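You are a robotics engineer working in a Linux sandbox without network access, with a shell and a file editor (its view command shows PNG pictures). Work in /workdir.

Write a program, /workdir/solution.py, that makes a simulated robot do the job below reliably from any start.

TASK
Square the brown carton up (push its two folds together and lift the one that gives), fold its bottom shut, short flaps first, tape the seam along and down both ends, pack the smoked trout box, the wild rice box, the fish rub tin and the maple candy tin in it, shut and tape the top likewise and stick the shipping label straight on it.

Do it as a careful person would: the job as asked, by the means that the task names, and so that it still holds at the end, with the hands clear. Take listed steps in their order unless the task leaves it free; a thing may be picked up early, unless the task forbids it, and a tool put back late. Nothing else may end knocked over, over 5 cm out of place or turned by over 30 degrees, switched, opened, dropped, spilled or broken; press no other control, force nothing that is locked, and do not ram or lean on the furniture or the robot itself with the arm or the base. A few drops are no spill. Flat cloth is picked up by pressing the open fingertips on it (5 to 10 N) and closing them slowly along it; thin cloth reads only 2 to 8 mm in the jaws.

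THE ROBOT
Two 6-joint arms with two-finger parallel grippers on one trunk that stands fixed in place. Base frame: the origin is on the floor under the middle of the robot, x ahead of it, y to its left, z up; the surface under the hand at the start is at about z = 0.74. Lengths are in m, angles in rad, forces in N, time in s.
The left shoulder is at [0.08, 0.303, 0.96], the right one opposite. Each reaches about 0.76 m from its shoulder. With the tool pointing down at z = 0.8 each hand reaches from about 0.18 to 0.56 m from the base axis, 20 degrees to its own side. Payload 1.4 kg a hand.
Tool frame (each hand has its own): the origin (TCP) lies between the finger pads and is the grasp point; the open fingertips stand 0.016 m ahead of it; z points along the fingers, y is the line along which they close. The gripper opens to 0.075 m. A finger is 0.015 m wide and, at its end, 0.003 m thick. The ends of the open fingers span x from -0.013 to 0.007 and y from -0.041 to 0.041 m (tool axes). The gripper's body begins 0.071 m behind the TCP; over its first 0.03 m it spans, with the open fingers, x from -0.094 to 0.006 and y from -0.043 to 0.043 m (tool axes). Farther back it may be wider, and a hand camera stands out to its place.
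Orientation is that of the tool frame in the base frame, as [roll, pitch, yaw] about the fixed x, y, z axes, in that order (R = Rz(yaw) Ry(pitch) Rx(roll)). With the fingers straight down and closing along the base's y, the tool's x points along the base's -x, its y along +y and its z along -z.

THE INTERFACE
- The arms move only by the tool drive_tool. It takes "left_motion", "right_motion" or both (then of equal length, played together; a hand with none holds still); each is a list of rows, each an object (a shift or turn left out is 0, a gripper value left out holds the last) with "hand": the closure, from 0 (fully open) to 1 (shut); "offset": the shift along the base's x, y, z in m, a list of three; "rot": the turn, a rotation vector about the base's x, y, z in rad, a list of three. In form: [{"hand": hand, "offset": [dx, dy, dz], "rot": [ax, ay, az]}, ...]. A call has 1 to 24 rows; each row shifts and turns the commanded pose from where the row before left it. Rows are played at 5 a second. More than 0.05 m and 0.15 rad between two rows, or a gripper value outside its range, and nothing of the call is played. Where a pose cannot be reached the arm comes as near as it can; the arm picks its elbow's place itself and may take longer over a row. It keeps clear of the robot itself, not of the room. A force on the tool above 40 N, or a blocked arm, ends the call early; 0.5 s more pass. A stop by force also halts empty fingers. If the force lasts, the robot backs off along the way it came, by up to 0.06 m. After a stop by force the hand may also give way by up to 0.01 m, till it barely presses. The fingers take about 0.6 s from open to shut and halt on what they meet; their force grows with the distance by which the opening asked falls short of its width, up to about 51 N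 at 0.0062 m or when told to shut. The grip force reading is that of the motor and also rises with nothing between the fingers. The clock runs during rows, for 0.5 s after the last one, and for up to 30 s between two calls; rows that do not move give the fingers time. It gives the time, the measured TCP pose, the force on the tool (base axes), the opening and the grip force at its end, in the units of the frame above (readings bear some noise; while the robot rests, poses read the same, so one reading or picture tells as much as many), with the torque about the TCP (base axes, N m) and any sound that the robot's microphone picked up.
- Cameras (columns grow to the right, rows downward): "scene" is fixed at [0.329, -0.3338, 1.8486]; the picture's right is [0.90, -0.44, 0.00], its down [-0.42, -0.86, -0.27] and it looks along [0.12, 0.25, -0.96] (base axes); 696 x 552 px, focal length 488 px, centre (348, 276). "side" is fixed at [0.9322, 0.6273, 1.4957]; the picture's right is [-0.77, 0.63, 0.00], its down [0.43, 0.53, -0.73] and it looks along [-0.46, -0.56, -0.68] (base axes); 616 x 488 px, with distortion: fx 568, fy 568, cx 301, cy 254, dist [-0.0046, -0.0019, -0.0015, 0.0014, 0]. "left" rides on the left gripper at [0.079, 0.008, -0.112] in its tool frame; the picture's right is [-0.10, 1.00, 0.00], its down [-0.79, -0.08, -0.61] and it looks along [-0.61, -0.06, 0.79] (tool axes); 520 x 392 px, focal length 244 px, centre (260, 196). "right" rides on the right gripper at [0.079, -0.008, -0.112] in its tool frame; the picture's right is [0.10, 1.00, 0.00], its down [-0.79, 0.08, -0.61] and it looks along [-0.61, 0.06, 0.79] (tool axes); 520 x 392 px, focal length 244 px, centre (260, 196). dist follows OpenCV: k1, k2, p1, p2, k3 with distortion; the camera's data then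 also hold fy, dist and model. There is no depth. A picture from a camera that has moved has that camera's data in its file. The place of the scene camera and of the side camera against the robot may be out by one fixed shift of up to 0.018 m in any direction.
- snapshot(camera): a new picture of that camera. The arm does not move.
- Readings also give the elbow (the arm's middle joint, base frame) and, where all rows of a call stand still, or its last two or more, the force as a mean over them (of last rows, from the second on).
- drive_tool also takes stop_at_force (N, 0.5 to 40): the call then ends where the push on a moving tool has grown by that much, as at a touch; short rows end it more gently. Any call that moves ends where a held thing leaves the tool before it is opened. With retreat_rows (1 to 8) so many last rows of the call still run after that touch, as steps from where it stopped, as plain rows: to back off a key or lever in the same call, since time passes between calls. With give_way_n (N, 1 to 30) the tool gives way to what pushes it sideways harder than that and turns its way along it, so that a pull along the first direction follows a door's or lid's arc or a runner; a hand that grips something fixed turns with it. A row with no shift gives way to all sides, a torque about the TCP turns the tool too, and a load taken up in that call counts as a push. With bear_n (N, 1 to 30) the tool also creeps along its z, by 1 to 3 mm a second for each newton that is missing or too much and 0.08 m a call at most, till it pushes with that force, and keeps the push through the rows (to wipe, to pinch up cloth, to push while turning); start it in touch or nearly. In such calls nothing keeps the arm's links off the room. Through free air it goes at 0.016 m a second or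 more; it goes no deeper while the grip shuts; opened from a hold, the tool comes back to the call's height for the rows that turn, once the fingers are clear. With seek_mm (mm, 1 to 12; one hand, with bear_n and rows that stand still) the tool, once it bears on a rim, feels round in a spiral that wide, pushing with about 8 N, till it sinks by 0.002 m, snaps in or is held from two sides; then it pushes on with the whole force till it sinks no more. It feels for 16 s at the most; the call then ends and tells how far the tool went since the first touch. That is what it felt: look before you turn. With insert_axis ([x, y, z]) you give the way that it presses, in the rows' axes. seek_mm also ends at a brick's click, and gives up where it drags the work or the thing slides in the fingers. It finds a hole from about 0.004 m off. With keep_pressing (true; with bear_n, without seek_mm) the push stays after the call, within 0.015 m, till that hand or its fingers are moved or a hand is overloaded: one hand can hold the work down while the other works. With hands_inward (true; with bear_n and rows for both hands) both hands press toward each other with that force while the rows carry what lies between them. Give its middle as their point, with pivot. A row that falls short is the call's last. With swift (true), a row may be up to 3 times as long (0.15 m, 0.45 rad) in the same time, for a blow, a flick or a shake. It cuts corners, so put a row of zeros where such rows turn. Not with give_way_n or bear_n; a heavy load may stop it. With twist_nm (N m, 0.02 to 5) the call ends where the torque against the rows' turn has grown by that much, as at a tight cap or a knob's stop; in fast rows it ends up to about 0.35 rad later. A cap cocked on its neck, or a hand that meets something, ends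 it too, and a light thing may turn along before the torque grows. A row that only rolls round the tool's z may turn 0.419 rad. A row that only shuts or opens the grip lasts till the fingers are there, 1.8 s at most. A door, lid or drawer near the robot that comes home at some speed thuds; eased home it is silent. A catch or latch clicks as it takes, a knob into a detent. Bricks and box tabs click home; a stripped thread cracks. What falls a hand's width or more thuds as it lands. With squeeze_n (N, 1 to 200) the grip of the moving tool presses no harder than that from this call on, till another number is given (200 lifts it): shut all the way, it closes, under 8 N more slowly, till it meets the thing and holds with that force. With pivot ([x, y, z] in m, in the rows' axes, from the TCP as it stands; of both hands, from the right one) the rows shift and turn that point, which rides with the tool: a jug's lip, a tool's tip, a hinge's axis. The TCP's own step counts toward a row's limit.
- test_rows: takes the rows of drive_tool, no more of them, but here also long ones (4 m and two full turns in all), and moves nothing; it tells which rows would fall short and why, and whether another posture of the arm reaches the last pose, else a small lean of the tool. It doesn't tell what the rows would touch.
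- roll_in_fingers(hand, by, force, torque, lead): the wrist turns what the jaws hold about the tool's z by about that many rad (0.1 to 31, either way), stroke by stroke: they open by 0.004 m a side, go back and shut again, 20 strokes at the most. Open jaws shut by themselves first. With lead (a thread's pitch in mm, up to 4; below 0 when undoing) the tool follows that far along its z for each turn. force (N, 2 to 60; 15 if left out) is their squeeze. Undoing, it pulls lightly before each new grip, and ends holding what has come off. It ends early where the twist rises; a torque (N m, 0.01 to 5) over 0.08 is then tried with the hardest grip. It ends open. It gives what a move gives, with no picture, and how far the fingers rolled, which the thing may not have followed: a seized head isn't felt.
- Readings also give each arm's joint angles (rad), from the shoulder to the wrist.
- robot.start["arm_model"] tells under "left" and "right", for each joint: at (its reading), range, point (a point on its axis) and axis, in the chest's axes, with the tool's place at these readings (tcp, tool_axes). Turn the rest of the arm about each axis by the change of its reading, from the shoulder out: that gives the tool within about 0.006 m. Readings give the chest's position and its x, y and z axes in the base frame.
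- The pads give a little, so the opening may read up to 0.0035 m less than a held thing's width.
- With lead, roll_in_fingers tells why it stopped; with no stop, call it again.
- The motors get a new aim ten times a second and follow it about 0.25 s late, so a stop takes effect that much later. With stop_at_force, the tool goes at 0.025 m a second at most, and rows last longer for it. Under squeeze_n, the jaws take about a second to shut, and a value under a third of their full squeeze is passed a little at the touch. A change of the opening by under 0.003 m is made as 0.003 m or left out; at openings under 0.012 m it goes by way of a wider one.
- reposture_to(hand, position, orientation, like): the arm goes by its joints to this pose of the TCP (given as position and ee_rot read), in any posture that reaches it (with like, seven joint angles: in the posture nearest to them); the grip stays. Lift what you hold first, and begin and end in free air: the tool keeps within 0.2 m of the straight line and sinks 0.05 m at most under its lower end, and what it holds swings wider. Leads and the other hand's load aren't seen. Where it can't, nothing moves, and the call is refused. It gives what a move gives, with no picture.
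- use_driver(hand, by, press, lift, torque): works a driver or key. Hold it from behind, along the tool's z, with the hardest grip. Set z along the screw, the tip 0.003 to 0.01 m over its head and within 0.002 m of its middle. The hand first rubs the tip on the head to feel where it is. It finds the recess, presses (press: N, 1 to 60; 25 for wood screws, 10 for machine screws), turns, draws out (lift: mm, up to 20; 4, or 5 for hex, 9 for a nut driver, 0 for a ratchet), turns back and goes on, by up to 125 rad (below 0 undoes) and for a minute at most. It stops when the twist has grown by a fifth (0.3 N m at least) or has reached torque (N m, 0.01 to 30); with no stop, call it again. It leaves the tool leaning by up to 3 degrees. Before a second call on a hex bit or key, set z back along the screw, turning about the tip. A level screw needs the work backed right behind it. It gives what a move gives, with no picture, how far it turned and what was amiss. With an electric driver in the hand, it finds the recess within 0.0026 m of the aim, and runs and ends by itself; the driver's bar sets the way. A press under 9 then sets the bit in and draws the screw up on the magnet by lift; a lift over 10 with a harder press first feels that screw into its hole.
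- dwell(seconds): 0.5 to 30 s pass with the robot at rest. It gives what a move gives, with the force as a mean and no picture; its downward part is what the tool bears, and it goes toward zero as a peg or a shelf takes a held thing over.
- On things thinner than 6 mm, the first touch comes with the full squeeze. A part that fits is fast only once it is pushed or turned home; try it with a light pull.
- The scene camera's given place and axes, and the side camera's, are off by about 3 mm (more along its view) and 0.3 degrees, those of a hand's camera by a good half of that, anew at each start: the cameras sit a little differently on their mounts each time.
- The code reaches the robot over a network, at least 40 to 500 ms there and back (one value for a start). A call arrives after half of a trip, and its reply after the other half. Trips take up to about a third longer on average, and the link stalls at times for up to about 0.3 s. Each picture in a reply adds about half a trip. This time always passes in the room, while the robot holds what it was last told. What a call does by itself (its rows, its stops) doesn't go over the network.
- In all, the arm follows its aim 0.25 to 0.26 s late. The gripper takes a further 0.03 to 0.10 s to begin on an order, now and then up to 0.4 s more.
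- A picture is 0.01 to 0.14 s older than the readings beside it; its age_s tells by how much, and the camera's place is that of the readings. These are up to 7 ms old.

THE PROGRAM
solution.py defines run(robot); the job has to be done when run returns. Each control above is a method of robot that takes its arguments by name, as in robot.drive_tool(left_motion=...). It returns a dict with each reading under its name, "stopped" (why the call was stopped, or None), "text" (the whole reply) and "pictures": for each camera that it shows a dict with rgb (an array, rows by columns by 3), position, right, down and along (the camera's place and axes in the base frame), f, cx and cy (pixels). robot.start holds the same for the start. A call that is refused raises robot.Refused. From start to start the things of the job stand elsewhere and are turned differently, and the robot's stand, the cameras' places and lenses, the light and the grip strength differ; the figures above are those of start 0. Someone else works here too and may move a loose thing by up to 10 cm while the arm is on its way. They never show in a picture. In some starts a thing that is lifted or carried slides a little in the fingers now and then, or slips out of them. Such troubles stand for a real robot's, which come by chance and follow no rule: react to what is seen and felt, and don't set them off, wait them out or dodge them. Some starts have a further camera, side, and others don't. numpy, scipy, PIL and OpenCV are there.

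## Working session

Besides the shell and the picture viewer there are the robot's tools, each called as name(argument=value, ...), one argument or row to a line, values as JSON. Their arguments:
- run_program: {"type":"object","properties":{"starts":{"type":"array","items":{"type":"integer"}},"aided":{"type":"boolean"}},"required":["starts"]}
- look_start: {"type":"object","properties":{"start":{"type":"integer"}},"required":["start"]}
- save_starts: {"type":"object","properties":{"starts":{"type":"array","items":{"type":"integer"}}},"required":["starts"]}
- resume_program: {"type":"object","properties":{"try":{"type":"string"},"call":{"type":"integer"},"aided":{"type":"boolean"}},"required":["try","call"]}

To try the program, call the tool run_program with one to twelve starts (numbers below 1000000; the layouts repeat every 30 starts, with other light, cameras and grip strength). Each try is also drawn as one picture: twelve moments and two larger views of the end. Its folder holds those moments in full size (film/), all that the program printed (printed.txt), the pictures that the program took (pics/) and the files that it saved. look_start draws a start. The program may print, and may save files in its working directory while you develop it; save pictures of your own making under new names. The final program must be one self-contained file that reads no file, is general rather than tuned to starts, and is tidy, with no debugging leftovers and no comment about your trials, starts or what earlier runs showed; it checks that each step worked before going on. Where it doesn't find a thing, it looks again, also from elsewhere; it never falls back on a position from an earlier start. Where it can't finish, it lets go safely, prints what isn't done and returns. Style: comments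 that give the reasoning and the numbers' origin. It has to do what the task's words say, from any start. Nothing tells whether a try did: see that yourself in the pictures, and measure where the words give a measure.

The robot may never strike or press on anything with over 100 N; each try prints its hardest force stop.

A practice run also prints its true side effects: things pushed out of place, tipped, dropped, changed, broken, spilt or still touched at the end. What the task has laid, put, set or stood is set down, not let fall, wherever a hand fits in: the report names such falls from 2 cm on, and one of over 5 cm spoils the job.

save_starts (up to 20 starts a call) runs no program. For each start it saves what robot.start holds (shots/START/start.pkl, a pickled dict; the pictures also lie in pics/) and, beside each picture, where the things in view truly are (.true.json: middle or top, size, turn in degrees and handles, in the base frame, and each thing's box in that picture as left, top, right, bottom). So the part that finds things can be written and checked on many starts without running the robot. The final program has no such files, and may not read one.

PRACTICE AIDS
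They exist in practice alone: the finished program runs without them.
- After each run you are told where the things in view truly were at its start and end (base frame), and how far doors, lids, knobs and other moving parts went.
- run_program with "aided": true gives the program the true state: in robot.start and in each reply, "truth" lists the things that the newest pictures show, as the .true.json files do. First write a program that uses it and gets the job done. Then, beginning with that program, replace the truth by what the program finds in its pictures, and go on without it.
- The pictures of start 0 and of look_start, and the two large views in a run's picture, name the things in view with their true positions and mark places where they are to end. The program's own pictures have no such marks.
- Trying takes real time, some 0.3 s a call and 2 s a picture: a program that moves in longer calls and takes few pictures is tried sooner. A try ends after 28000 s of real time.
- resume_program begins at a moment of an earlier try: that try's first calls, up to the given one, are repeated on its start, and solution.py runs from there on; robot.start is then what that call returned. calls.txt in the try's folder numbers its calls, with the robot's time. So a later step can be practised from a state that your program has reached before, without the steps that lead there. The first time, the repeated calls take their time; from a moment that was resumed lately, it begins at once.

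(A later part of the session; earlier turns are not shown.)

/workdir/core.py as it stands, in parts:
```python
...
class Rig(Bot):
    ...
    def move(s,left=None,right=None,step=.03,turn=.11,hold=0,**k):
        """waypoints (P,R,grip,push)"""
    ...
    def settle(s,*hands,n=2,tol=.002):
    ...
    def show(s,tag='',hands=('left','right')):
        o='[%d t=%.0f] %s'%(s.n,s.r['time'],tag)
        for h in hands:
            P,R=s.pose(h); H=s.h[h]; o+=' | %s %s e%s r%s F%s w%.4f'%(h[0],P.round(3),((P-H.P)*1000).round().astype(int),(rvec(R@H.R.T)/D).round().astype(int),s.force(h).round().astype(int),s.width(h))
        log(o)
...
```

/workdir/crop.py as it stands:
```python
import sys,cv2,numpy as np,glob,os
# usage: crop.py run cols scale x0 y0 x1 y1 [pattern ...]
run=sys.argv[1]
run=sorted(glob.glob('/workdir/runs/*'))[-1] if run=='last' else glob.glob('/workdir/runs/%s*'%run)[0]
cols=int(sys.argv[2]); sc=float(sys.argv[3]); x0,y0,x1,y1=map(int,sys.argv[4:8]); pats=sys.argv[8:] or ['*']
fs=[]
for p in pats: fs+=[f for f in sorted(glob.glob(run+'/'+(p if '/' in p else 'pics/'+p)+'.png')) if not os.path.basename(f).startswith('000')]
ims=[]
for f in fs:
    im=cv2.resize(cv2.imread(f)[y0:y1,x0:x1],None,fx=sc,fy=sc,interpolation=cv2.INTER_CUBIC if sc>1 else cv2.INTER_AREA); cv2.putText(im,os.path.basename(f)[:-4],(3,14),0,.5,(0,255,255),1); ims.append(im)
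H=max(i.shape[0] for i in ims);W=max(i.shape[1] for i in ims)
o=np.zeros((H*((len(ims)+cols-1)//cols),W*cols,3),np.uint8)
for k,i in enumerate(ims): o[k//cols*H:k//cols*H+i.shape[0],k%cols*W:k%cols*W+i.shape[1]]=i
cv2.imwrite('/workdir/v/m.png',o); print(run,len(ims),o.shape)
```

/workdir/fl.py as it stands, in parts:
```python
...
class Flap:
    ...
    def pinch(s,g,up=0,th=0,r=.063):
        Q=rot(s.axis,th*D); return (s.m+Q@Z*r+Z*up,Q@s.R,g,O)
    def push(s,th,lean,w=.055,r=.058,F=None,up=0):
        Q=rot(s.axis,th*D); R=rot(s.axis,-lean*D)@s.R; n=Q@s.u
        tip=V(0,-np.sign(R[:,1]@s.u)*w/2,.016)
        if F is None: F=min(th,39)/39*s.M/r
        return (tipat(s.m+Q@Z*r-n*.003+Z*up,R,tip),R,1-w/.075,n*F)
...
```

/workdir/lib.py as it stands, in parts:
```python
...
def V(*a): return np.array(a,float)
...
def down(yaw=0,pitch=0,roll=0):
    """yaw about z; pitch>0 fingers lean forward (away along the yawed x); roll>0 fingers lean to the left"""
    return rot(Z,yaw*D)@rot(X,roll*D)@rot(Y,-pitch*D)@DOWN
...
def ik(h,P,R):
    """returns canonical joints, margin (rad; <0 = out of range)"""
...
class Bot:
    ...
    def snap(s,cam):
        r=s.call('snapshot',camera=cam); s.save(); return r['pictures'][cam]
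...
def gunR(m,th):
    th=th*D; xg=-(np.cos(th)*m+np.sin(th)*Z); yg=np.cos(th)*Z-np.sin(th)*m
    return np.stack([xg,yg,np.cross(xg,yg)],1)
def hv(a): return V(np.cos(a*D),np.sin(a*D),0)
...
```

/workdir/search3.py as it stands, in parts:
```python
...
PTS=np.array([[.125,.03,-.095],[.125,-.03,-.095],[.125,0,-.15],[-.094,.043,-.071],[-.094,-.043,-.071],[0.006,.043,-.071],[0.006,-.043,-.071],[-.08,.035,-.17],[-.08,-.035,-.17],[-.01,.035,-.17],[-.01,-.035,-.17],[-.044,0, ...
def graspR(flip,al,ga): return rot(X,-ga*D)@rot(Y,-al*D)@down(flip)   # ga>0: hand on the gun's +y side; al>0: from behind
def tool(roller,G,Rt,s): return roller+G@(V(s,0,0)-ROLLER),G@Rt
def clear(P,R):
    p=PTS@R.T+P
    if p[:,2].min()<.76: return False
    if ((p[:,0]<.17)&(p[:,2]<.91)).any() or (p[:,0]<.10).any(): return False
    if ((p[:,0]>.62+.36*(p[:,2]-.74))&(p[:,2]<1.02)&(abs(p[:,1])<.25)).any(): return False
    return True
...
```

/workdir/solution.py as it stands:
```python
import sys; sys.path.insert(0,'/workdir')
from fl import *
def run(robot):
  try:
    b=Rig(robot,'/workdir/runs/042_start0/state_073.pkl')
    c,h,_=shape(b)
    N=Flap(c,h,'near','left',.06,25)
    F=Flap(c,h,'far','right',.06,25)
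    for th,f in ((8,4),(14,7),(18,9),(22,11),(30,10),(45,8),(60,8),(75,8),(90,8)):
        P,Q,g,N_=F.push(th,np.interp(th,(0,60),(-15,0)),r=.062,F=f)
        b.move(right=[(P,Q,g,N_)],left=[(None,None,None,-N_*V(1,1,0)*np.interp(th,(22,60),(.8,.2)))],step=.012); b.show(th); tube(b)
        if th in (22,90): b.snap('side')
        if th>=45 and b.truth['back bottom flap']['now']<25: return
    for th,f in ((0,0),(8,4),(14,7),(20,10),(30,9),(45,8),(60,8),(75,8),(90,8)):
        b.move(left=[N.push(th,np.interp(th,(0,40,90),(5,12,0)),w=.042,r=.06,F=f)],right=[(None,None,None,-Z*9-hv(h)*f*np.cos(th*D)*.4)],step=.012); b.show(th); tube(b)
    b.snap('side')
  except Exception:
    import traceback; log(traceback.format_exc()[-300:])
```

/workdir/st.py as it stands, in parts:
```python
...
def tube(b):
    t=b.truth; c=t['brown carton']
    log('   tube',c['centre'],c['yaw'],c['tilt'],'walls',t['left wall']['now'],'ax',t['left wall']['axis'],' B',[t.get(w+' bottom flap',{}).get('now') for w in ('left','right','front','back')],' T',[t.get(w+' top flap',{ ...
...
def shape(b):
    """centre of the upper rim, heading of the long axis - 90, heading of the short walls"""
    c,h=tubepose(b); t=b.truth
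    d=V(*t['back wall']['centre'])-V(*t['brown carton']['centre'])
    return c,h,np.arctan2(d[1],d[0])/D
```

View /workdir/start0/pics/000_scene.png

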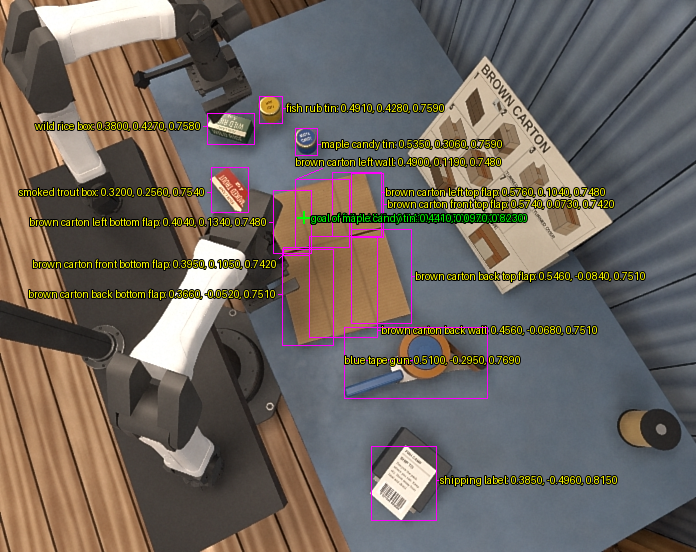

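```bash
cd /workdir && ./last 260 | sed 's/ax \[[^]]*\]//; s/  T \[.*//' | head -60; python3 crop.py last 3 1.2 100 60 500 420 '*side'; ls src; cat shots/0/pics/*scene.true.json | python3 -c "
import json,sys
for t in json.load(sys.stdin)['things']: print({k:v for k,v in t.items() if k!='box'})"
```

```text
/workdir/runs/043_start0
[74 t=135] 8 | l [0.337 0.102 0.986] e[3 1 2] r[ 0 -1 -1] F[-2  0  1] w0.0026 | r [ 0.461 -0.024  0.989] e[-5  0 -2] r[0 1 0] F[ 3  0 -2] w0.0551
   tube [0.336, 0.041, 0.872] -90.0 89 walls 87.6   B [94.1, 93.8, -1.9, 9.8]
[75 t=136] 14 | l [0.337 0.102 0.986] e[3 2 2] r[ 0 -1 -1] F[-2 -3  4] w0.0026 | r [ 0.45  -0.027  0.99 ] e[-9 -2 -1] r[-1  2 -1] F[8 0 3] w0.0554
   tube [0.335, 0.041, 0.871] -91.0 89 walls 87.6   B [94.1, 93.8, -1.3, 14.0]
[76 t=137] 18 | l [0.337 0.102 0.986] e[3 1 2] r[ 0 -2 -1] F[-7  0  2] w0.0029 | r [ 0.442 -0.029  0.988] e[-13  -4  -2] r[-1  3 -1] F[ 3 -2  0] w0.0554
   tube [0.334, 0.041, 0.871] -91.0 89 walls 87.6   B [94.1, 93.8, -1.3, 20.0]
[77 t=139] 22 | l [0.338 0.102 0.986] e[4 1 2] r[ 0 -2 -2] F[-4 -1  0] w0.0029 | r [ 0.429 -0.031  0.984] e[-22  -6  -6] r[-2  5  0] F[9 0 4] w0.0554
   tube [0.335, 0.041, 0.871] -92.0 89 walls 87.6   B [94.1, 93.8, -1.5, 34.7]
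[79 t=140] 30 | l [0.337 0.102 0.986] e[3 1 2] r[ 0 -2 -2] F[-2  0  2] w0.0029 | r [ 0.426 -0.032  0.982] e[-18  -7  -5] r[-2  4  0] F[ 3 -2  1] w0.0554
   tube [0.334, 0.041, 0.871] -93.0 89 walls 87.6   B [94.1, 93.8, -1.5, 37.5]
[80 t=142] 45 | l [0.334 0.102 0.986] e[1 2 2] r[ 0 -1 -2] F[ 1 -2  2] w0.0029 | r [ 0.422 -0.031  0.977] e[-9 -5 -3] r[-2  2  0] F[ 0 -2  3] w0.0551
   tube [0.332, 0.041, 0.871] -92.0 90 walls 87.6   B [94.1, 93.8, -2.3, 43.4]
[81 t=143] 60 | l [0.333 0.102 0.986] e[0 1 2] r[ 0 -1 -2] F[-1  2  0] w0.0029 | r [ 0.413 -0.03   0.967] e[-8 -4 -3] r[-2  2  0] F[0 0 6] w0.0551
   tube [0.331, 0.041, 0.871] -92.0 90 walls 87.6   B [94.1, 93.8, -2.5, 60.0]
[82 t=144] 75 | l [0.333 0.102 0.986] e[0 1 2] r[ 0 -1 -2] F[-1  0  0] w0.0029 | r [ 0.407 -0.029  0.944] e[ -7  -2 -11] r[-2  2  0] F[4 2 6] w0.0548
   tube [0.332, 0.041, 0.871] -92.0 90 walls 87.6   B [94.1, 93.8, -2.6, 86.2]
[83 t=145] 90 | l [0.334 0.102 0.986] e[0 1 2] r[ 0 -1 -2] F[ 2 -1  0] w0.0026 | r [ 0.41  -0.029  0.938] e[-2 -2 -1] r[-1  1  0] F[0 0 8] w0.0548
   tube [0.333, 0.04, 0.871] -91.0 90 walls 87.6   B [94.1, 93.8, -3.1, 90.4]
[85 t=147] 0 | l [0.351 0.105 0.998] e[-1  0  0] r[0 0 0] F[-1 -1 -2] w0.0418 | r [ 0.411 -0.029  0.937] e[ 0 -2 -2] r[-2  0  0] F[0 0 9] w0.0548
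   tube [0.336, 0.04, 0.871] -91.0 90 walls 87.6   B [94.1, 93.8, -1.2, 90.4]
[86 t=148] 8 | l [0.373 0.108 1.002] e[13  2  4] r[ 0 -3  0] F[-2  1 -1] w0.0418 | r [ 0.414 -0.027  0.937] e[ 2  0 -2] r[-1  0  0] F[4 1 8] w0.0548
   tube [0.343, 0.044, 0.872] -95.0 90 walls 89.5   B [94.1, 93.8, 4.9, 90.5]
[87 t=150] 14 | l [0.391 0.111 1.004] e[25  5  6] r[ 1 -6  1] F[-3  0 -1] w0.0418 | r [ 0.414 -0.026  0.936] e[ 3  1 -3] r[-1 -1  0] F[ 0 -2  4] w0.0551
   tube [0.354, 0.051, 0.872] -103.0 90 walls 92.3   B [94.1, 93.8, 6.8, 90.4]
[88 t=151] 20 | l [0.4   0.111 1.004] e[28  6  7] r[ 2 -7  1] F[-4  0  2] w0.0420 | r [ 0.415 -0.027  0.936] e[ 4  0 -3] r[-1 -1  0] F[5 0 6] w0.0548
   tube [0.358, 0.053, 0.871] -105.0 90 walls 92.3   B [94.1, 93.8, 9.0, 90.4]
[89 t=152] 30 | l [0.399 0.113 0.997] e[18  7  4] r[ 2 -5  1] F[-4  1  3] w0.0420 | r [ 0.415 -0.027  0.936] e[ 4 -1 -3] r[-1 -1  0] F[ 2 -1  6] w0.0551
   tube [0.359, 0.053, 0.871] -105.0 90 walls 92.3   B [94.1, 93.8, 8.7, 90.4]
[90 t=153] 45 | l [0.399 0.113 0.982] e[ 6  7 -2] r[ 2 -1  1] F[-5  1  4] w0.0418 | r [ 0.418 -0.028  0.936] e[ 6 -1 -3] r[-1 -1 -1] F[3 1 7] w0.0551
   tube [0.361, 0.053, 0.871] -105.0 90 walls 92.3   B [94.1, 93.8, 7.8, 90.4]
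[91 t=154] 60 | l [0.399 0.116 0.959] e[ -5  10 -12] r[3 2 1] F[-8  2  0] w0.0418 | r [ 0.419 -0.028  0.936] e[ 8 -1 -3] r[-1 -2 -1] F[3 1 7] w0.0551
   tube [0.365, 0.053, 0.871] -106.0 90 walls 92.3   B [94.1, 93.8, 3.6, 90.4]
[92 t=156] 75 | l [0.4   0.117 0.943] e[-13  10 -12] r[3 3 0] F[-5  1  2] w0.0418 | r [ 0.42  -0.028  0.936] e[ 9 -1 -4] r[-1 -2  0] F[-1 -1  5] w0.0551
   tube [0.366, 0.053, 0.871] -106.0 90 walls 92.3   B [94.1, 93.8, 2.7, 90.4]
[93 t=157] 90 | l [0.4   0.116 0.943] e[-16   8   4] r[3 3 0] F[-6  0 10] w0.0418 | r [ 0.421 -0.027  0.936] e[10 -1 -3] r[-1 -2 -1] F[0 0 5] w0.0551
   tube [0.366, 0.053, 0.871] -106.0 90 walls 92.3   B [94.1, 93.8, 5.2, 90.4]
/workdir/runs/043_start0 3 (432, 1440, 3)
kin.py
{'name': 'brown carton', 'centre': [0.484, 0.089, 0.742], 'size': [0.22, 0.101, 0.004], 'yaw': -100.0, 'tilt': 0, 'foot_top_z': [0.74, 0.743]}
{'name': 'smoked trout box', 'centre': [0.32, 0.256, 0.754], 'size': [0.12, 0.052, 0.028], 'yaw': 103.0, 'tilt': 0, 'foot_top_z': [0.74, 0.768]}
{'name': 'brown carton inside', 'top': [0.441, 0.097, 0.823], 'size': [0.208, 0.148], 'yaw': -100.0}
{'name': 'wild rice box', 'centre': [0.38, 0.427, 0.758], 'size': [0.1, 0.05, 0.036], 'yaw': 137.0, 'tilt': 0, 'foot_top_z': [0.74, 0.776]}
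{'name': 'fish rub tin', 'centre': [0.491, 0.428, 0.759], 'size': [0.053, 0.053, 0.039], 'yaw': 173.0, 'tilt': 0, 'foot_top_z': [0.74, 0.779]}
{'name': 'maple candy tin', 'centre': [0.535, 0.306, 0.759], 'size': [0.053, 0.053, 0.039], 'yaw': -6.0, 'tilt': 0, 'foot_top_z': [0.74, 0.779]}
{'name': 'shipping label', 'centre': [0.385, -0.496, 0.815], 'size': [0.076, 0.114, 0.0], 'yaw': -65.0, 'tilt': 0, 'foot_top_z': [0.814, 0.816]}
{'name': 'brown carton back bottom flap', 'centre': [0.366, -0.052, 0.751], 'handles': [[0.328, -0.082, 0.751]], 'moves': 'turns', 'axis': [-0.18, -0.98, 0.0], 'pivot': [0.407, -0.059, 0.751], 'now': 0.0, 'shut_open': [90.0, 0.0]}
{'name': 'brown carton back wall', 'centre': [0.456, -0.068, 0.751], 'moves': 'turns', 'axis': [-0.98, 0.18, 0.0], 'pivot': [0.437, -0.176, 0.749], 'now': 178.0, 'shut_open': [90.0, 0.0]}
{'name': 'brown carton front bottom flap', 'centre': [0.395, 0.105, 0.742], 'handles': [[0.369, 0.146, 0.742]], 'moves': 'turns', 'axis': [0.18, 0.98, 0.0], 'pivot': [0.435, 0.098, 0.742], 'now': 0.0, 'shut_open': [90.0, 0.0]}
{'name': 'brown carton left bottom flap', 'centre': [0.404, 0.134, 0.748], 'handles': [[0.367, 0.115, 0.749]], 'moves': 'turns', 'axis': [-0.18, -0.98, 0.03], 'pivot': [0.444, 0.127, 0.748], 'now': 0.0, 'shut_open': [90.0, 0.0]}
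{'name': 'brown carton left wall', 'centre': [0.49, 0.119, 0.748], 'moves': 'turns', 'axis': [-0.98, 0.18, 0.0], 'pivot': [0.476, 0.04, 0.749], 'now': 2.0, 'shut_open': [90.0, 0.0]}
{'name': 'brown carton back top flap', 'centre': [0.546, -0.084, 0.751], 'handles': [[0.578, -0.09, 0.751]], 'moves': 'turns', 'axis': [0.18, 0.98, 0.0], 'pivot': [0.506, -0.077, 0.751], 'now': 0.0, 'shut_open': [90.0, 0.0]}
{'name': 'brown carton front top flap', 'centre': [0.574, 0.073, 0.742], 'handles': [[0.606, 0.068, 0.742]], 'moves': 'turns', 'axis': [-0.18, -0.98, 0.0], 'pivot': [0.534, 0.08, 0.742], 'now': 0.0, 'shut_open': [90.0, 0.0]}
{'name': 'brown carton left top flap', 'centre': [0.576, 0.104, 0.748], 'handles': [[0.608, 0.098, 0.748]], 'moves': 'turns', 'axis': [0.18, 0.98, -0.03], 'pivot': [0.536, 0.111, 0.748], 'now': 0.0, 'shut_open': [90.0, 0.0]}
{'name': 'blue tape gun', 'centre': [0.51, -0.295, 0.769], 'size': [0.307, 0.125, 0.058], 'yaw': -8.0, 'tilt': 0, 'foot_top_z': [0.74, 0.798], 'handles': [[0.415, -0.299, 0.769]]}
```

View /workdir/v/m.png

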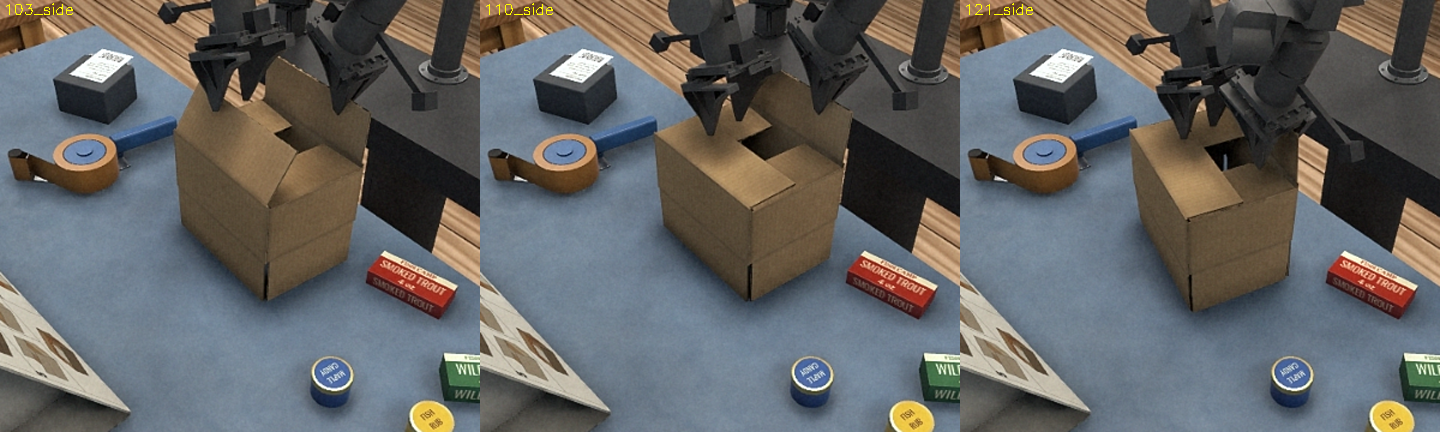

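```bash
cd /workdir && cat search3.py; echo ------; cat runs/011_start0/solution.py; cat runs/011_start0/log.txt | cut -c1-200 | head -40
```

```text
from lib import *
import itertools,sys
PTS=np.array([[.125,.03,-.095],[.125,-.03,-.095],[.125,0,-.15],[-.094,.043,-.071],[-.094,-.043,-.071],[0.006,.043,-.071],[0.006,-.043,-.071],[-.08,.035,-.17],[-.08,-.035,-.17],[-.01,.035,-.17],[-.01,-.035,-.17],[-.044,0,-.21]])
def graspR(flip,al,ga): return rot(X,-ga*D)@rot(Y,-al*D)@down(flip)   # ga>0: hand on the gun's +y side; al>0: from behind
def tool(roller,G,Rt,s): return roller+G@(V(s,0,0)-ROLLER),G@Rt
def clear(P,R):
    p=PTS@R.T+P
    if p[:,2].min()<.76: return False
    if ((p[:,0]<.17)&(p[:,2]<.91)).any() or (p[:,0]<.10).any(): return False
    if ((p[:,0]>.62+.36*(p[:,2]-.74))&(p[:,2]<1.02)&(abs(p[:,1])<.25)).any(): return False
    return True
if __name__=='__main__':
  hand=sys.argv[1]; res=[]
  for flip,al,ga in itertools.product((0,180),(-25,0,25,45),(-40,-20,0,20,40)):
    Rt=graspR(flip,al,ga); s=.02
    if (PTS@Rt.T)[:,2].min()<-.02: continue
    best=[]
    for psi in range(0,360,15):
        m=hv(psi)
        for cx,cy in itertools.product((.36,.42,.48),(-.14,-.06,.02,.10,.18)):
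            out=[]
            for top in (.845,.928):
                c=V(cx,cy,top)
                keys=[(c+m*.122-Z*.04,(5,)),(c-m*.122-Z*.04,(95,110)),(c-m*.11+Z*.012,(85,70)),(c+Z*.012,(70,50,30)),(c+m*.11+Z*.012,(30,10))]
                ms=[]
                for p,ths in keys:
                    b=-1
                    for th in ths:
                        P,R=tool(p,gunR(m,th),Rt,s)
                        if clear(P,R): b=max(b,ik(hand,P,R)[1])
                    ms.append(b)
                    if b<0: break
                out.append((min(ms),np.round(ms,2).tolist()))
                if b<0: break
            if len(out)==2 and min(o[0] for o in out)>0: best.append((round(min(o[0] for o in out),2),psi,cx,cy))
    best.sort(reverse=True)
    if best:
        pick=[yw for yw in range(-180,180,15) if ik(hand,V(.40,.3*SIDE[hand],.769),rot(Z,yw*D)@Rt)[1]>.05]
        print(hand,flip,al,ga,'n',len(best),[tuple(map(float,b)) for b in best[:2]],'psi',sorted({b[1] for b in best}),'pickyaw',[y for y in pick if abs(y)<=90])
------
import sys; sys.path.insert(0,'/workdir')
from lib import *
def run(robot):
    b=Bot(robot)
    g=b.truth['blue tape gun']; H=V(*g['handles'][0]); yaw=g['yaw']
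    s=.03
    P=H+hv(yaw)*s; R=down(yaw)
    b.go(right=[(P+Z*.12,R,.2)]); settle(b,right=(P+Z*.12,R)); b.show()
    b.go(right=[(b.cmd['right'][0]-Z*.123,None,.2)]); b.show()
    b.go(right=[(None,None,1)]); b.show('grip')
    b.go(right=[(b.cmd['right'][0]+Z*.06,None)],step=.02); b.show('lift'); b.snap('scene'); others(b)
    P=V(.48,-.27,.83); R=down(-90)
    b.go(right=[(P,R)],step=.02,turn=.1); b.show(); settle(b,right=(P,R)); b.show()
    b.go(right=[(b.cmd['right'][0]-Z*.065,None)],step=.015); b.show('down')
    b.go(right=[(None,None,.2)]);b.go(right=[(b.cmd['right'][0]+Z*.09,None)]); b.snap('scene'); others(b)
    g=b.truth['blue tape gun']; H=V(*g['handles'][0]); yaw=g['yaw']
    P=H+hv(yaw)*s; R=down(yaw+180)
    b.go(right=[(P+Z*.09,down(0)),(P+Z*.09,R)]); settle(b,right=(P+Z*.09,R)); b.show()
    b.go(right=[(b.cmd['right'][0]-Z*.095,None,.2)]); b.show()
    b.go(right=[(None,None,1)]); b.show('grip'); b.snap('right')
    b.go(right=[(b.cmd['right'][0]+Z*.08,None)],step=.02); b.show('lift'); b.snap('scene'); others(b)
    Rt=down(180)
    def tool(p,m,th):
        G=gunR(m,th); return p+G@(V(s,0,0)-ROLLER),G@Rt
    m=hv(90)
    b.go(right=[(V(.5,-.27,.95),down(0,45)@rot(Z,-90*D)),tool(V(.58,-.42,.88),m,20),tool(V(.58,-.42,.81),m,50)],step=.03,turn=.1); b.show('pose')
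    b.snap('scene'); b.snap('side'); b.snap('right'); others(b)
[1 t=3]  | l [0.349 0.361 0.956] e[0 0 0] r[0 0 0] F[ 0 -1  0] w0.0751 | r [ 0.444 -0.302  0.89 ] e[0 1 1] r[0 0 0] F[-6  1 -1] w0.0600
[2 t=4]  | l [0.349 0.361 0.956] e[0 0 0] r[0 0 0] F[ 0  0 -1] w0.0751 | r [ 0.449 -0.303  0.771] e[4 0 5] r[ 0 -1  0] F[1 0 1] w0.0600
[3 t=6] grip | l [0.349 0.361 0.956] e[0 0 0] r[0 0 0] F[1 0 1] w0.0751 | r [ 0.449 -0.304  0.771] e[4 0 5] r[ 0 -1  0] F[2 1 3] w0.0217
[4 t=7] lift | l [0.349 0.361 0.956] e[0 0 0] r[0 0 0] F[0 2 0] w0.0751 | r [ 0.427 -0.303  0.806] e[-18   0 -20] r[0 4 0] F[ 0  1 -6] w0.0217
     {'name': 'shipping label', 'centre': [0.385, -0.496, 0.815], 'size': [0.076, 0.114, 0.0], 'yaw': -65.0, 'tilt': 0, 'foot_top_z': [0.814, 0.816]}
     {'name': 'blue tape gun', 'centre': [0.486, -0.292, 0.797], 'size': [0.307, 0.125, 0.058], 'yaw': -6.0, 'tilt': 5, 'foot_top_z': [0.754, 0.84], 'handles': [[0.392, -0.299, 0.806]]}
     {'name': 'label feeder', 'centre': [0.409, -0.485, 0.777], 'size': [0.12, 0.118, 0.075], 'yaw': -65.0, 'tilt': 0, 'foot_top_z': [0.74, 0.815]}
[6 t=11]  | l [0.349 0.361 0.956] e[0 0 0] r[0 0 0] F[1 1 0] w0.0751 | r [ 0.49  -0.264  0.821] e[10  6 -9] r[ 1 -2  3] F[ 8  1 -4] w0.0217
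[8 t=13]  | l [0.349 0.361 0.956] e[0 0 0] r[0 0 0] F[ 1  0 -1] w0.0751 | r [ 0.49  -0.264  0.832] e[33 18 -5] r[ 3 -7  7] F[ 8  2 -4] w0.0220
[9 t=15] down | l [0.349 0.361 0.956] e[0 0 0] r[0 0 0] F[ 0  0 -1] w0.0751 | r [ 0.492 -0.266  0.786] e[35 16 13] r[ 2 -9  7] F[3 2 0] w0.0220
     {'name': 'shipping label', 'centre': [0.385, -0.496, 0.815], 'size': [0.076, 0.114, 0.0], 'yaw': -65.0, 'tilt': 0, 'foot_top_z': [0.814, 0.816]}
     {'name': 'blue tape gun', 'centre': [0.497, -0.322, 0.769], 'size': [0.307, 0.125, 0.058], 'yaw': -75.0, 'tilt': 0, 'foot_top_z': [0.74, 0.798], 'handles': [[0.456, -0.236, 0.769]]}
     {'name': 'label feeder', 'centre': [0.409, -0.485, 0.777], 'size': [0.12, 0.118, 0.075], 'yaw': -65.0, 'tilt': 0, 'foot_top_z': [0.74, 0.815]}
[15 t=26]  | l [0.349 0.361 0.956] e[0 0 0] r[0 0 0] F[0 1 0] w0.0751 | r [ 0.463 -0.265  0.859] e[ 0 -3 -4] r[ 0  1 -1] F[ 3  0 -1] w0.0600
[16 t=28]  | l [0.349 0.361 0.956] e[0 0 0] r[0 0 0] F[0 0 0] w0.0751 | r [ 0.468 -0.263  0.775] e[ 4 -1  7] r[ 0 -1 -1] F[1 0 2] w0.0600
[17 t=29] grip | l [0.349 0.361 0.956] e[0 0 0] r[0 0 0] F[1 0 0] w0.0751 | r [ 0.464 -0.264  0.774] e[ 1 -2  6] r[ 0  0 -1] F[0 0 3] w0.0220
[19 t=32] lift | l [0.349 0.361 0.956] e[0 0 0] r[0 0 0] F[ 1  0 -1] w0.0751 | r [ 0.45  -0.261  0.828] e[-14   1 -20] r[1 4 0] F[ 0  0 -6] w0.0217
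     {'name': 'shipping label', 'centre': [0.385, -0.496, 0.815], 'size': [0.076, 0.114, 0.0], 'yaw': -65.0, 'tilt': 0, 'foot_top_z': [0.814, 0.816]}
     {'name': 'blue tape gun', 'centre': [0.486, -0.315, 0.818], 'size': [0.307, 0.125, 0.058], 'yaw': -73.0, 'tilt': 3, 'foot_top_z': [0.779, 0.857], 'handles': [[0.441, -0.232, 0.823]]}
     {'name': 'label feeder', 'centre': [0.409, -0.485, 0.777], 'size': [0.12, 0.118, 0.075], 'yaw': -65.0, 'tilt': 0, 'foot_top_z': [0.74, 0.815]}
[21 t=38] pose | l [0.349 0.361 0.956] e[0 0 0] r[0 0 0] F[ 0  1 -1] w0.0751 | r [ 0.574 -0.322  0.938] e[ -6   3 -48] r[2 8 0] F[ 2  1 -6] w0.0217
     {'name': 'shipping label', 'centre': [0.385, -0.496, 0.815], 'size': [0.076, 0.114, 0.0], 'yaw': -65.0, 'tilt': 0, 'foot_top_z': [0.814, 0.816]}
     {'name': 'blue tape gun', 'centre': [0.571, -0.377, 0.906], 'size': [0.307, 0.125, 0.058], 'yaw': -96.0, 'tilt': 83, 'foot_top_z': [0.746, 1.066], 'handles': [[0.576, -0.303, 0.966]]}
     {'name': 'label feeder', 'centre': [0.409, -0.485, 0.777], 'size': [0.12, 0.118, 0.075], 'yaw': -65.0, 'tilt': 0, 'foot_top_z': [0.74, 0.815]}
```

```bash
cd /workdir && cat > /tmp/a.py <<'E'
from fl import *
for c,h in ((V(.415,.04,.9215),0),(V(.45,-.05,.9215),15),(V(.45,-.05,.845),15),(V(.42,0,.845),0)):
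  for pitch in (15,25,35):
    F=Flap(c,h,'far','left',.06,pitch); N=Flap(c,h,'near','right',.06,pitch)
    print(c,h,pitch,'L',[round(ik('left',*F.pinch(1,0,t)[:2])[1],2) for t in (0,20,40,55,70)],round(ik('left',*F.pinch(1,.04)[:2])[1],2),[round(ik('left',*F.push(t,l,w=.042)[:2])[1],2) for t,l in ((55,35),(90,0))],
      'R',[round(ik('right',*N.push(t,l)[:2])[1],2) for t,l in ((0,0),(30,0),(60,0),(90,0),(90,-15))],round(ik('right',*N.pinch(1,.04)[:2])[1],2))
E
PYTHONPATH=. python3 /tmp/a.py; tail -30 runs/042_start0/solution.py
```

```text
import sys; sys.path.insert(0,'/workdir')
from fl import *
def run(robot):
  try:
    b=Rig(robot,'/workdir/runs/030_start0/state_049.pkl')
    h=-1; c=V(.4175,.044,.9215)
    L=Flap(c,h,'left','left'); R=Flap(c,h,'right','right')
    b.move(right=[R.pinch(1,th=-6)])
    foldshort(b,L); foldshort(b,R); unclamp(b,L); tube(b)
    c,h,_=shape(b)
    N=Flap(c,h,'near','left',.06,25)
    b.move(left=[N.pinch(.4,.05)],step=.04); b.settle('left'); b.move(left=[N.pinch(.4)]); b.move(left=[N.pinch(1)])
    unclamp(b,R); tube(b)
    c,h,_=shape(b)
    F=Flap(c,h,'far','right',.06,25)
    b.move(right=[F.push(0,-15,F=0,up=.06)],step=.04); b.settle('right'); b.move(right=[F.push(-4,-15,F=0)])
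    for th in (15,30,45,60,75,90):
        P,Q,g,N_=F.push(th,np.interp(th,(0,60),(-15,0)))
        b.move(right=[(P,Q,g,N_*.7)],left=[(None,None,None,-N_*V(1,1,0)*np.interp(th,(15,60),(.5,.1)))],step=.012); b.show(th); tube(b)
        if th in (90,): b.snap('side')
        if th>=60 and b.truth['back bottom flap']['now']<35: return
    for th in (0,15,30,45,60,75,90):
        b.move(left=[N.push(th,np.interp(th,(0,40,90),(5,12,0)),w=.042)],step=.012); b.show(th); tube(b)
    b.snap('side')
  except Exception:
    import traceback; log(traceback.format_exc()[-300:])Traceback (most recent call last):
  File "/tmp/a.py", line 1, in <module>
    from fl import *
  File "/workdir/fl.py", line 1, in <module>
    from st import *
  File "/workdir/st.py", line 1, in <module>
    from core import *
  File "/workdir/core.py", line 1, in <module>
    from lib import *
  File "/workdir/lib.py", line 1, in <module>
    import numpy as np, cv2, json, os, pickle
ModuleNotFoundError: No module named 'cv2'
```

```bash
cd /workdir && echo $PYTHONPATH; cat > py <<'E'
#!/bin/bash
PYTHONPATH=/workdir:$PYTHONPATH python3 "$@"
E
chmod +x py; ./py /tmp/a.py
```

```text
[0.415  0.04   0.9215] 0 15 L [np.float64(-0.32), np.float64(0.61), np.float64(0.95), np.float64(0.78), np.float64(0.53)] -0.5 [np.float64(-0.77), np.float64(0.36)] R [np.float64(0.2), np.float64(0.15), np.float64(0.18), np.float64(0.27), np.float64(-0.29)] 0.1
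[0.415  0.04   0.9215] 0 25 L [np.float64(-0.02), np.float64(0.72), np.float64(0.89), np.float64(0.7), np.float64(0.45)] -0.38 [np.float64(-0.65), np.float64(0.48)] R [np.float64(0.38), np.float64(0.35), np.float64(0.38), np.float64(0.47), np.float64(0.06)] 0.3
[0.415  0.04   0.9215] 0 35 L [np.float64(0.16), np.float64(0.82), np.float64(0.84), np.float64(0.63), np.float64(0.4)] -0.25 [np.float64(-0.63), np.float64(0.59)] R [np.float64(0.56), np.float64(0.53), np.float64(0.56), np.float64(0.65), np.float64(0.29)] 0.48
[ 0.45   -0.05    0.9215] 15 15 L [np.float64(-0.62), np.float64(0.36), np.float64(0.96), np.float64(0.88), np.float64(0.68)] -0.79 [np.float64(-0.99), np.float64(0.26)] R [np.float64(0.07), np.float64(0.02), np.float64(0.03), np.float64(0.12), np.float64(-0.43)] -0.01
[ 0.45   -0.05    0.9215] 15 25 L [np.float64(-0.38), np.float64(0.68), np.float64(1.18), np.float64(1.04), np.float64(0.87)] -0.56 [np.float64(-0.73), np.float64(0.55)] R [np.float64(0.1), np.float64(0.05), np.float64(0.06), np.float64(0.16), np.float64(-0.41)] 0.02
[ 0.45   -0.05    0.9215] 15 35 L [np.float64(0.19), np.float64(0.91), np.float64(1.17), np.float64(0.96), np.float64(0.78)] -0.32 [np.float64(-0.45), np.float64(0.8)] R [np.float64(0.11), np.float64(0.06), np.float64(0.08), np.float64(0.17), np.float64(-0.42)] 0.04
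[ 0.45  -0.05   0.845] 15 15 L [np.float64(-0.35), np.float64(0.71), np.float64(1.11), np.float64(0.88), np.float64(0.68)] -0.48 [np.float64(-0.77), np.float64(0.57)] R [np.float64(0.38), np.float64(0.34), np.float64(0.35), np.float64(0.42), np.float64(-0.18)] 0.31
[ 0.45  -0.05   0.845] 15 25 L [np.float64(0.26), np.float64(0.95), np.float64(1.21), np.float64(0.99), np.float64(0.67)] -0.24 [np.float64(-0.51), np.float64(0.83)] R [np.float64(0.41), np.float64(0.36), np.float64(0.38), np.float64(0.45), np.float64(-0.1)] 0.34
[ 0.45  -0.05   0.845] 15 35 L [np.float64(0.6), np.float64(1.14), np.float64(1.05), np.float64(0.86), np.float64(0.49)] 0.43 [np.float64(-0.07), np.float64(1.08)] R [np.float64(0.41), np.float64(0.37), np.float64(0.38), np.float64(0.45), np.float64(-0.06)] 0.35
[0.42  0.    0.845] 0 15 L [np.float64(0.06), np.float64(0.85), np.float64(1.01), np.float64(0.78), np.float64(0.52)] -0.33 [np.float64(-0.71), np.float64(0.61)] R [np.float64(0.52), np.float64(0.49), np.float64(0.52), np.float64(0.6), np.float64(0.2)] 0.45
[0.42  0.    0.845] 0 25 L [np.float64(0.33), np.float64(0.99), np.float64(0.95), np.float64(0.68), np.float64(0.38)] 0.1 [np.float64(-0.55), np.float64(0.75)] R [np.float64(0.67), np.float64(0.64), np.float64(0.67), np.float64(0.75), np.float64(0.37)] 0.59
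[0.42  0.    0.845] 0 35 L [np.float64(0.49), np.float64(0.96), np.float64(0.86), np.float64(0.61), np.float64(0.27)] 0.33 [np.float64(-0.42), np.float64(0.9)] R [np.float64(0.81), np.float64(0.78), np.float64(0.81), np.float64(0.89), np.float64(0.52)] 0.74
```

```bash
cd /workdir && cat > /tmp/a.py <<'E'
from fl import *
def m(h,p): return round(float(ik(h,*p[:2])[1]),2)
for c,h in ((V(.415,.04,.9215),0),(V(.42,-.05,.9215),15),(V(.45,-.05,.9215),15),(V(.45,-.05,.845),15)):
  for pitch in (25,35,45,55):
    F=Flap(c,h,'far','right',.06,pitch); N=Flap(c,h,'near','left',.06,pitch)
    print(c,h,pitch,'L near',[m('left',N.pinch(1,0,t)) for t in (0,15,30,45,60)],'R far',[m('right',F.pinch(1,0,t)) for t in (0,15,30,45,60)],m('right',F.pinch(1,.04)))
E
./py /tmp/a.py
```

```text
[0.415  0.04   0.9215] 0 25 L near [0.43, 0.11, -0.26, -0.76, -0.94] R far [-0.41, 0.53, 0.98, 0.99, 0.82] -0.58
[0.415  0.04   0.9215] 0 35 L near [0.54, 0.23, -0.12, -0.57, -0.92] R far [-0.08, 0.7, 1.02, 0.95, 0.73] -0.4
[0.415  0.04   0.9215] 0 45 L near [0.66, 0.35, 0.01, -0.37, -0.89] R far [0.36, 0.87, 1.0, 0.92, 0.67] -0.03
[0.415  0.04   0.9215] 0 55 L near [0.64, 0.48, 0.15, -0.2, -0.6] R far [0.61, 0.77, 0.89, 0.86, 0.64] 0.4
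[ 0.42   -0.05    0.9215] 15 25 L near [0.55, 0.34, 0.07, -0.42, -0.64] R far [-0.46, 0.39, 0.63, 0.62, 0.59] -0.63
[ 0.42   -0.05    0.9215] 15 35 L near [0.79, 0.61, 0.39, 0.1, -0.37] R far [-0.42, 0.4, 0.57, 0.56, 0.54] -0.59
[ 0.42   -0.05    0.9215] 15 45 L near [1.04, 0.89, 0.69, 0.5, 0.22] R far [-0.39, 0.4, 0.49, 0.49, 0.49] -0.55
[ 0.42   -0.05    0.9215] 15 55 L near [0.98, 0.83, 0.62, 0.44, 0.27] R far [-0.36, 0.36, 0.4, 0.4, 0.42] -0.51
[ 0.45   -0.05    0.9215] 15 25 L near [0.51, 0.25, -0.14, -0.48, -0.73] R far [-0.67, 0.27, 0.6, 0.59, 0.57] -0.84
[ 0.45   -0.05    0.9215] 15 35 L near [0.76, 0.54, 0.27, -0.13, -0.5] R far [-0.64, 0.29, 0.54, 0.54, 0.53] -0.8
[ 0.45   -0.05    0.9215] 15 45 L near [1.01, 0.83, 0.62, 0.37, -0.0] R far [-0.61, 0.27, 0.47, 0.47, 0.48] -0.77
[ 0.45   -0.05    0.9215] 15 55 L near [1.01, 0.8, 0.6, 0.43, 0.27] R far [-0.59, 0.22, 0.37, 0.38, 0.4] -0.74
[ 0.45  -0.05   0.845] 15 25 L near [0.8, 0.56, 0.25, -0.3, -0.62] R far [-0.41, 0.6, 0.6, 0.59, 0.57] -0.54
[ 0.45  -0.05   0.845] 15 35 L near [1.05, 0.83, 0.56, 0.21, -0.36] R far [-0.38, 0.54, 0.54, 0.54, 0.53] -0.5
[ 0.45  -0.05   0.845] 15 45 L near [1.05, 0.88, 0.68, 0.49, 0.26] R far [-0.37, 0.47, 0.47, 0.47, 0.48] -0.48
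[ 0.45  -0.05   0.845] 15 55 L near [0.87, 0.8, 0.6, 0.43, 0.27] R far [-0.37, 0.38, 0.37, 0.38, 0.4] -0.47
```

```bash
cd /workdir && cat > /tmp/a.py <<'E'
from search3 import *
for al in (-20,0,20):
  Rt=graspR(180,al,0); s=.03
  print('al',al,'lowest',(PTS@Rt.T)[:,2].min().round(3))
  for psi in (95,105,115):
    m=hv(psi)
    for cx,cy in ((.43,-.02),(.43,-.08),(.47,-.02),(.47,-.08)):
      o=''
      for top in (.928,.845):
        c=V(cx,cy,top); o+=' ||'
        for p in (c-m*.122-Z*.05,c-m*.11+Z*.012,c+Z*.012,c+m*.11+Z*.012,c+m*.122-Z*.05):
            ok=[th for th in range(-20,181,5) if ik('right',*tool(p,gunR(m,th),Rt,s))[1]>.04 and clear(*tool(p,gunR(m,th),Rt,s))]
            o+=' %4s..%-3s'%((ok[0],ok[-1]) if ok else ('-','-'))
      print(psi,cx,cy,o)
E
./py /tmp/a.py
```

```text
al -20 lowest 0.047
95 0.43 -0.02  ||  -20..95   -20..140  -20..130  -20..110  -20..80  ||    -..-    -20..25   -20..55   -20..70     5..60 
95 0.43 -0.08  ||   35..100  -20..140  -20..135  -20..120  -20..75  ||    -..-      -..-    -20..45   -20..65    -5..45 
95 0.47 -0.02  ||  -20..95   -20..140  -20..135  -20..125    5..90  ||    -..-    -20..55   -20..70    -5..80    15..65 
95 0.47 -0.08  ||  -10..95   -20..140  -20..140  -20..130  -20..85  ||    -..-      -..-    -20..60   -20..75    -5..55 
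105 0.43 -0.02  ||    0..95   -20..140  -20..140   -5..135   10..85  ||    -..-      -..-    -20..60    15..75    30..50 
105 0.43 -0.08  ||   35..95   -20..145  -20..140   -5..135   10..80  ||    -..-      -..-    -20..30    15..60    30..35 
105 0.47 -0.02  ||  -20..105  -20..150  -20..145  -20..140  -20..100 ||    -..-    -20..75   -20..80   -20..85    -5..60 
105 0.47 -0.08  ||   20..100  -20..155  -20..145  -20..140  -20..95  ||    -..-      -..-    -20..65   -20..75    -5..45 
115 0.43 -0.02  ||   25..100  -20..160  -20..145   -5..140   15..95  ||    -..-      -..-      5..65    15..75    35..40 
115 0.43 -0.08  ||   40..90   -10..170  -20..145   -5..140   15..90  ||    -..-      -..-      -..-     15..55     -..-  
115 0.47 -0.02  ||    0..120  -20..180  -20..155   -5..150   10..105 ||    -..-     35..85   -20..85    15..85    30..50 
115 0.47 -0.08  ||   30..115  -20..180  -20..155   -5..145   10..100 ||    -..-      -..-     40..70    15..75     -..-  
al 0 lowest 0.071
95 0.43 -0.02  ||  -20..145  -20..160  -20..160   35..160   35..145 ||   -5..120  -15..140  -15..140   25..140   30..125
95 0.43 -0.08  ||   -5..150  -20..165  -20..160  -20..160  -10..145 ||   20..120   -5..140  -15..140  -15..140    5..120
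95 0.47 -0.02  ||  -20..150  -20..165  -20..160   40..165   40..150 ||   -5..125  -15..145  -15..140   35..145   35..130
95 0.47 -0.08  ||  -15..150  -20..165  -20..160  -20..160    5..145 ||   10..125  -10..145  -15..140   -5..140   10..125
105 0.43 -0.02  ||  -10..155  -20..170  -15..160   -5..160   10..145 ||   10..125  -10..145    5..140   15..140   25..125
105 0.43 -0.08  ||    5..160  -15..170  -15..165   -5..160   10..145 ||   30..130   10..150    5..140   15..140   25..120
105 0.47 -0.02  ||  -20..160  -20..175  -20..165  -20..165    5..150 ||    0..135  -15..155  -15..145    0..145   10..130
105 0.47 -0.08  ||    0..170  -20..180  -20..170  -20..165  -20..150 ||   25..145    0..160  -15..145  -15..145   -5..125
115 0.43 -0.02  ||    0..170  -15..180   -5..170   20..165   25..150 ||   25..150    5..165   15..150   20..145   35..125
115 0.43 -0.08  ||   10..180   -5..180   -5..170   20..165   25..145 ||   35..155   15..170   15..150   20..140   35..125
115 0.47 -0.02  ||   -5..180  -20..180  -20..175   -5..170   10..155 ||   15..155   -5..180  -15..155   15..150   25..135
115 0.47 -0.08  ||    5..180  -10..180  -20..180   -5..170   10..150 ||   30..155   10..180  -10..160   15..145   25..130
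al 20 lowest 0.035
95 0.43 -0.02  ||   -5..165   -5..170   -5..165   75..165   70..160 ||   -5..155   -5..160    0..155   65..155   60..145
95 0.43 -0.08  ||   -5..170  -10..175   -5..170   60..165   50..155 ||    0..160   -5..165   -5..155   45..155   45..145
95 0.47 -0.02  ||  -10..170  -10..175   45..170   80..170   70..160 ||   -5..160  -10..165   15..160   65..160   60..150
95 0.47 -0.08  ||  -10..170  -10..175   -5..170   65..170   55..160 ||   -5..160  -10..170   -5..160   45..155   45..150
105 0.43 -0.02  ||  -10..175  -10..180  -10..170   60..170   50..160 ||   -5..160  -10..170  -10..160   45..155   40..150
105 0.43 -0.08  ||    0..175  -10..180  -10..175   -5..170    0..160 ||    5..160    0..175  -10..165    5..155   15..145
105 0.47 -0.02  ||  -15..180  -15..180  -10..175   65..175   55..165 ||   -5..160  -15..175  -10..165   45..160   45..155
105 0.47 -0.08  ||   -5..180  -10..180  -10..175   -5..170   10..165 ||    0..160   -5..180  -10..170    0..160   10..150
115 0.43 -0.02  ||   -5..180  -10..180  -10..180   20..175   25..165 ||    0..160   -5..180    5..170   20..160   30..155
115 0.43 -0.08  ||    0..180   -5..180  -10..180   20..175   25..165 ||   10..160    5..180    5..170   20..160   30..155
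115 0.47 -0.02  ||  -10..180  -15..180  -15..180   -5..175   10..170 ||    0..160  -10..180  -15..175   10..165   20..160
115 0.47 -0.08  ||    0..180  -10..180  -15..180   -5..175   10..170 ||   10..160    0..180  -10..180   10..170   20..160
```

```bash
cd /workdir && cat > solution.py <<'E'
import sys; sys.path.insert(0,'/workdir')
from fl import *
def run(robot):
  try:
    b=Rig(robot,'/workdir/runs/042_start0/state_073.pkl')
    c,h,_=shape(b)
    b.move(right=[(V(.40,-.22,1.03),down(30,35),None,O)])
    N=Flap(c,h,'near','left',.06,45)
    b.move(left=[(None,None,.5)]); b.move(left=[N.pinch(.5)]); b.settle('left'); b.move(left=[N.pinch(1)]); tube(b)
    c,h=V(.46,-.04,.9215),15
    N=Flap(c,h,'near','left',.06,45)
    b.move(left=[N.pinch(1)],step=.012,turn=.05); b.settle('left'); b.show('moved'); tube(b)
    c,h,_=shape(b); log(c,h)
    F=Flap(c,h,'far','right',.06,25)
    b.move(right=[F.push(-12,-30,F=0,up=.05)],step=.04); b.settle('right'); b.move(right=[F.push(-8,-30,F=0)]); b.show('far'); tube(b)
    for th,f in ((8,4),(15,7),(22,8),(30,8),(45,7),(60,7),(75,7),(90,7)):
        P,Q,g,N_=F.push(th,np.interp(th,(0,30,70),(-30,-25,-10)),r=.062,F=f)
        b.move(right=[(P,Q,g,N_)],left=[(None,None,None,-N_*V(1,1,0)*np.interp(th,(22,60),(.8,.2)))],step=.012); b.show(th); tube(b)
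        if th>=45 and b.truth['back bottom flap']['now']<25: return
    b.move(right=[F.push(90,-10,w=w,r=.062,F=8) for w in (.04,.025,.012,0)],left=[(None,None,None,O)],step=.006); b.show('shut'); tube(b); b.snap('side')
    for th in (10,20,30,40,50):
        P,Q,g,_=N.pinch(1,0,th)
        b.move(left=[(P,Q,g,-Z*2)],step=.012); b.show(th); tube(b)
    b.snap('side')
  except Exception:
    import traceback; log(traceback.format_exc()[-300:])
E
```

```text
(no output)
```

resume_program(
  try="042_start0",
  call=73,
  aided=true,
)

```text
start 0: the program ran to its end; ended at 160 s after 17 calls; force stops 0; side effects: post carton back bottom is still touched; post carton front bottom is still touched; picture: runs/044_start0/film.png
truly, at the start (base frame, m): brown carton middle [0.484, 0.089, 0.742], turned -100.0 degrees; smoked trout box middle [0.32, 0.256, 0.754], turned 103.0 degrees; brown carton inside top [0.441, 0.097, 0.823], turned -100.0 degrees; wild rice box middle [0.38, 0.427, 0.758], turned 137.0 degrees; fish rub tin middle [0.491, 0.428, 0.759], turned 173.0 degrees; maple candy tin middle [0.535, 0.306, 0.759], turned -6.0 degrees; shipping label middle [0.385, -0.496, 0.815], turned -65.0 degrees; brown carton back bottom flap middle [0.366, -0.052, 0.751], turned to 0.0 degrees (shut 90.0, open 0.0); brown carton back wall middle [0.456, -0.068, 0.751], turned to 178.0 degrees (shut 90.0, open 0.0); brown carton front bottom flap middle [0.395, 0.105, 0.742], turned to 0.0 degrees (shut 90.0, open 0.0); brown carton left bottom flap middle [0.404, 0.134, 0.748], turned to 0.0 degrees (shut 90.0, open 0.0); brown carton left wall middle [0.49, 0.119, 0.748], turned to 2.0 degrees (shut 90.0, open 0.0); brown carton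 back top flap middle [0.546, -0.084, 0.751], turned to 0.0 degrees (shut 90.0, open 0.0); brown carton front top flap middle [0.574, 0.073, 0.742], turned to 0.0 degrees (shut 90.0, open 0.0); brown carton left top flap middle [0.576, 0.104, 0.748], turned to 0.0 degrees (shut 90.0, open 0.0); blue tape gun middle [0.51, -0.295, 0.769], turned -8.0 degrees
truly, at the end (base frame, m): brown carton middle [0.366, -0.064, 0.871], turned -77.0 degrees; smoked trout box middle [0.32, 0.256, 0.754], turned 103.0 degrees; brown carton inside top [0.446, -0.046, 0.916], turned -77.0 degrees; wild rice box middle [0.38, 0.427, 0.758], turned 137.0 degrees; fish rub tin middle [0.491, 0.428, 0.759], turned 173.0 degrees; maple candy tin middle [0.535, 0.306, 0.759], turned -6.0 degrees; shipping label middle [0.385, -0.496, 0.815], turned -65.0 degrees; brown carton right bottom flap middle [0.463, -0.117, 0.915], turned to 93.7 degrees (shut 90.0, open 0.0); brown carton front bottom flap middle [0.366, -0.064, 0.963], turned to 0.2 degrees (shut 90.0, open 0.0); brown carton back bottom flap middle [0.511, -0.034, 0.96], turned to 22.5 degrees (shut 90.0, open 0.0); brown carton right wall middle [0.471, -0.156, 0.871], turned to 88.9 degrees (shut 90.0, open 0.0); brown carton back wall middle [0.526, -0.031, 0.871], turned to 91.1 degrees (shut 90.0, open 0.0); brown carton left bottom flap middle [0.43, 0.022, 0.915], turned to 94.1 degrees (shut 90.0, open 0.0); brown carton left wall middle [0.422, 0.062, 0.871], turned to 88.9 degrees (shut 90.0, open 0.0); brown carton right top flap middle [0.471, -0.156, 0.784], turned to -0.0 degrees (shut 90.0, open 0.0); brown carton back top flap middle [0.528, -0.03, 0.78], turned to -1.9 degrees (shut 90.0, open 0.0)
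truly, parts that move: brown carton back bottom flap turns from 90 (shut) to 0 (open) degrees: 0 at the start, -0.7 to 29.6 on the way, 22.5 at the end; brown carton back wall turns from 90 (shut) to 0 (open) degrees: 178 at the start, 91.1 to 178 on the way, 91.1 at the end; brown carton front bottom flap turns from 90 (shut) to 0 (open) degrees: 0 at the start, -2.4 to 0.2 on the way, 0.2 at the end; brown carton left bottom flap turns from 90 (shut) to 0 (open) degrees: 0 at the start, 0 to 94.1 on the way, 94.1 at the end; brown carton left wall turns from 90 (shut) to 0 (open) degrees: 2 at the start, 2 to 88.9 on the way, 88.9 at the end; brown carton back top flap turns from 90 (shut) to 0 (open) degrees: 0 at the start, -1.9 to 1.4 on the way, -1.9 at the end; brown carton front top flap turns from 90 (shut) to 0 (open) degrees: 0 at the start, -1 to 3.1 on the way, 3.1 at the end; brown carton left top flap turns from 90 (shut) to 0 (open) degrees: 0 at the start, 0 to 0 on the way, -0 at the end
```

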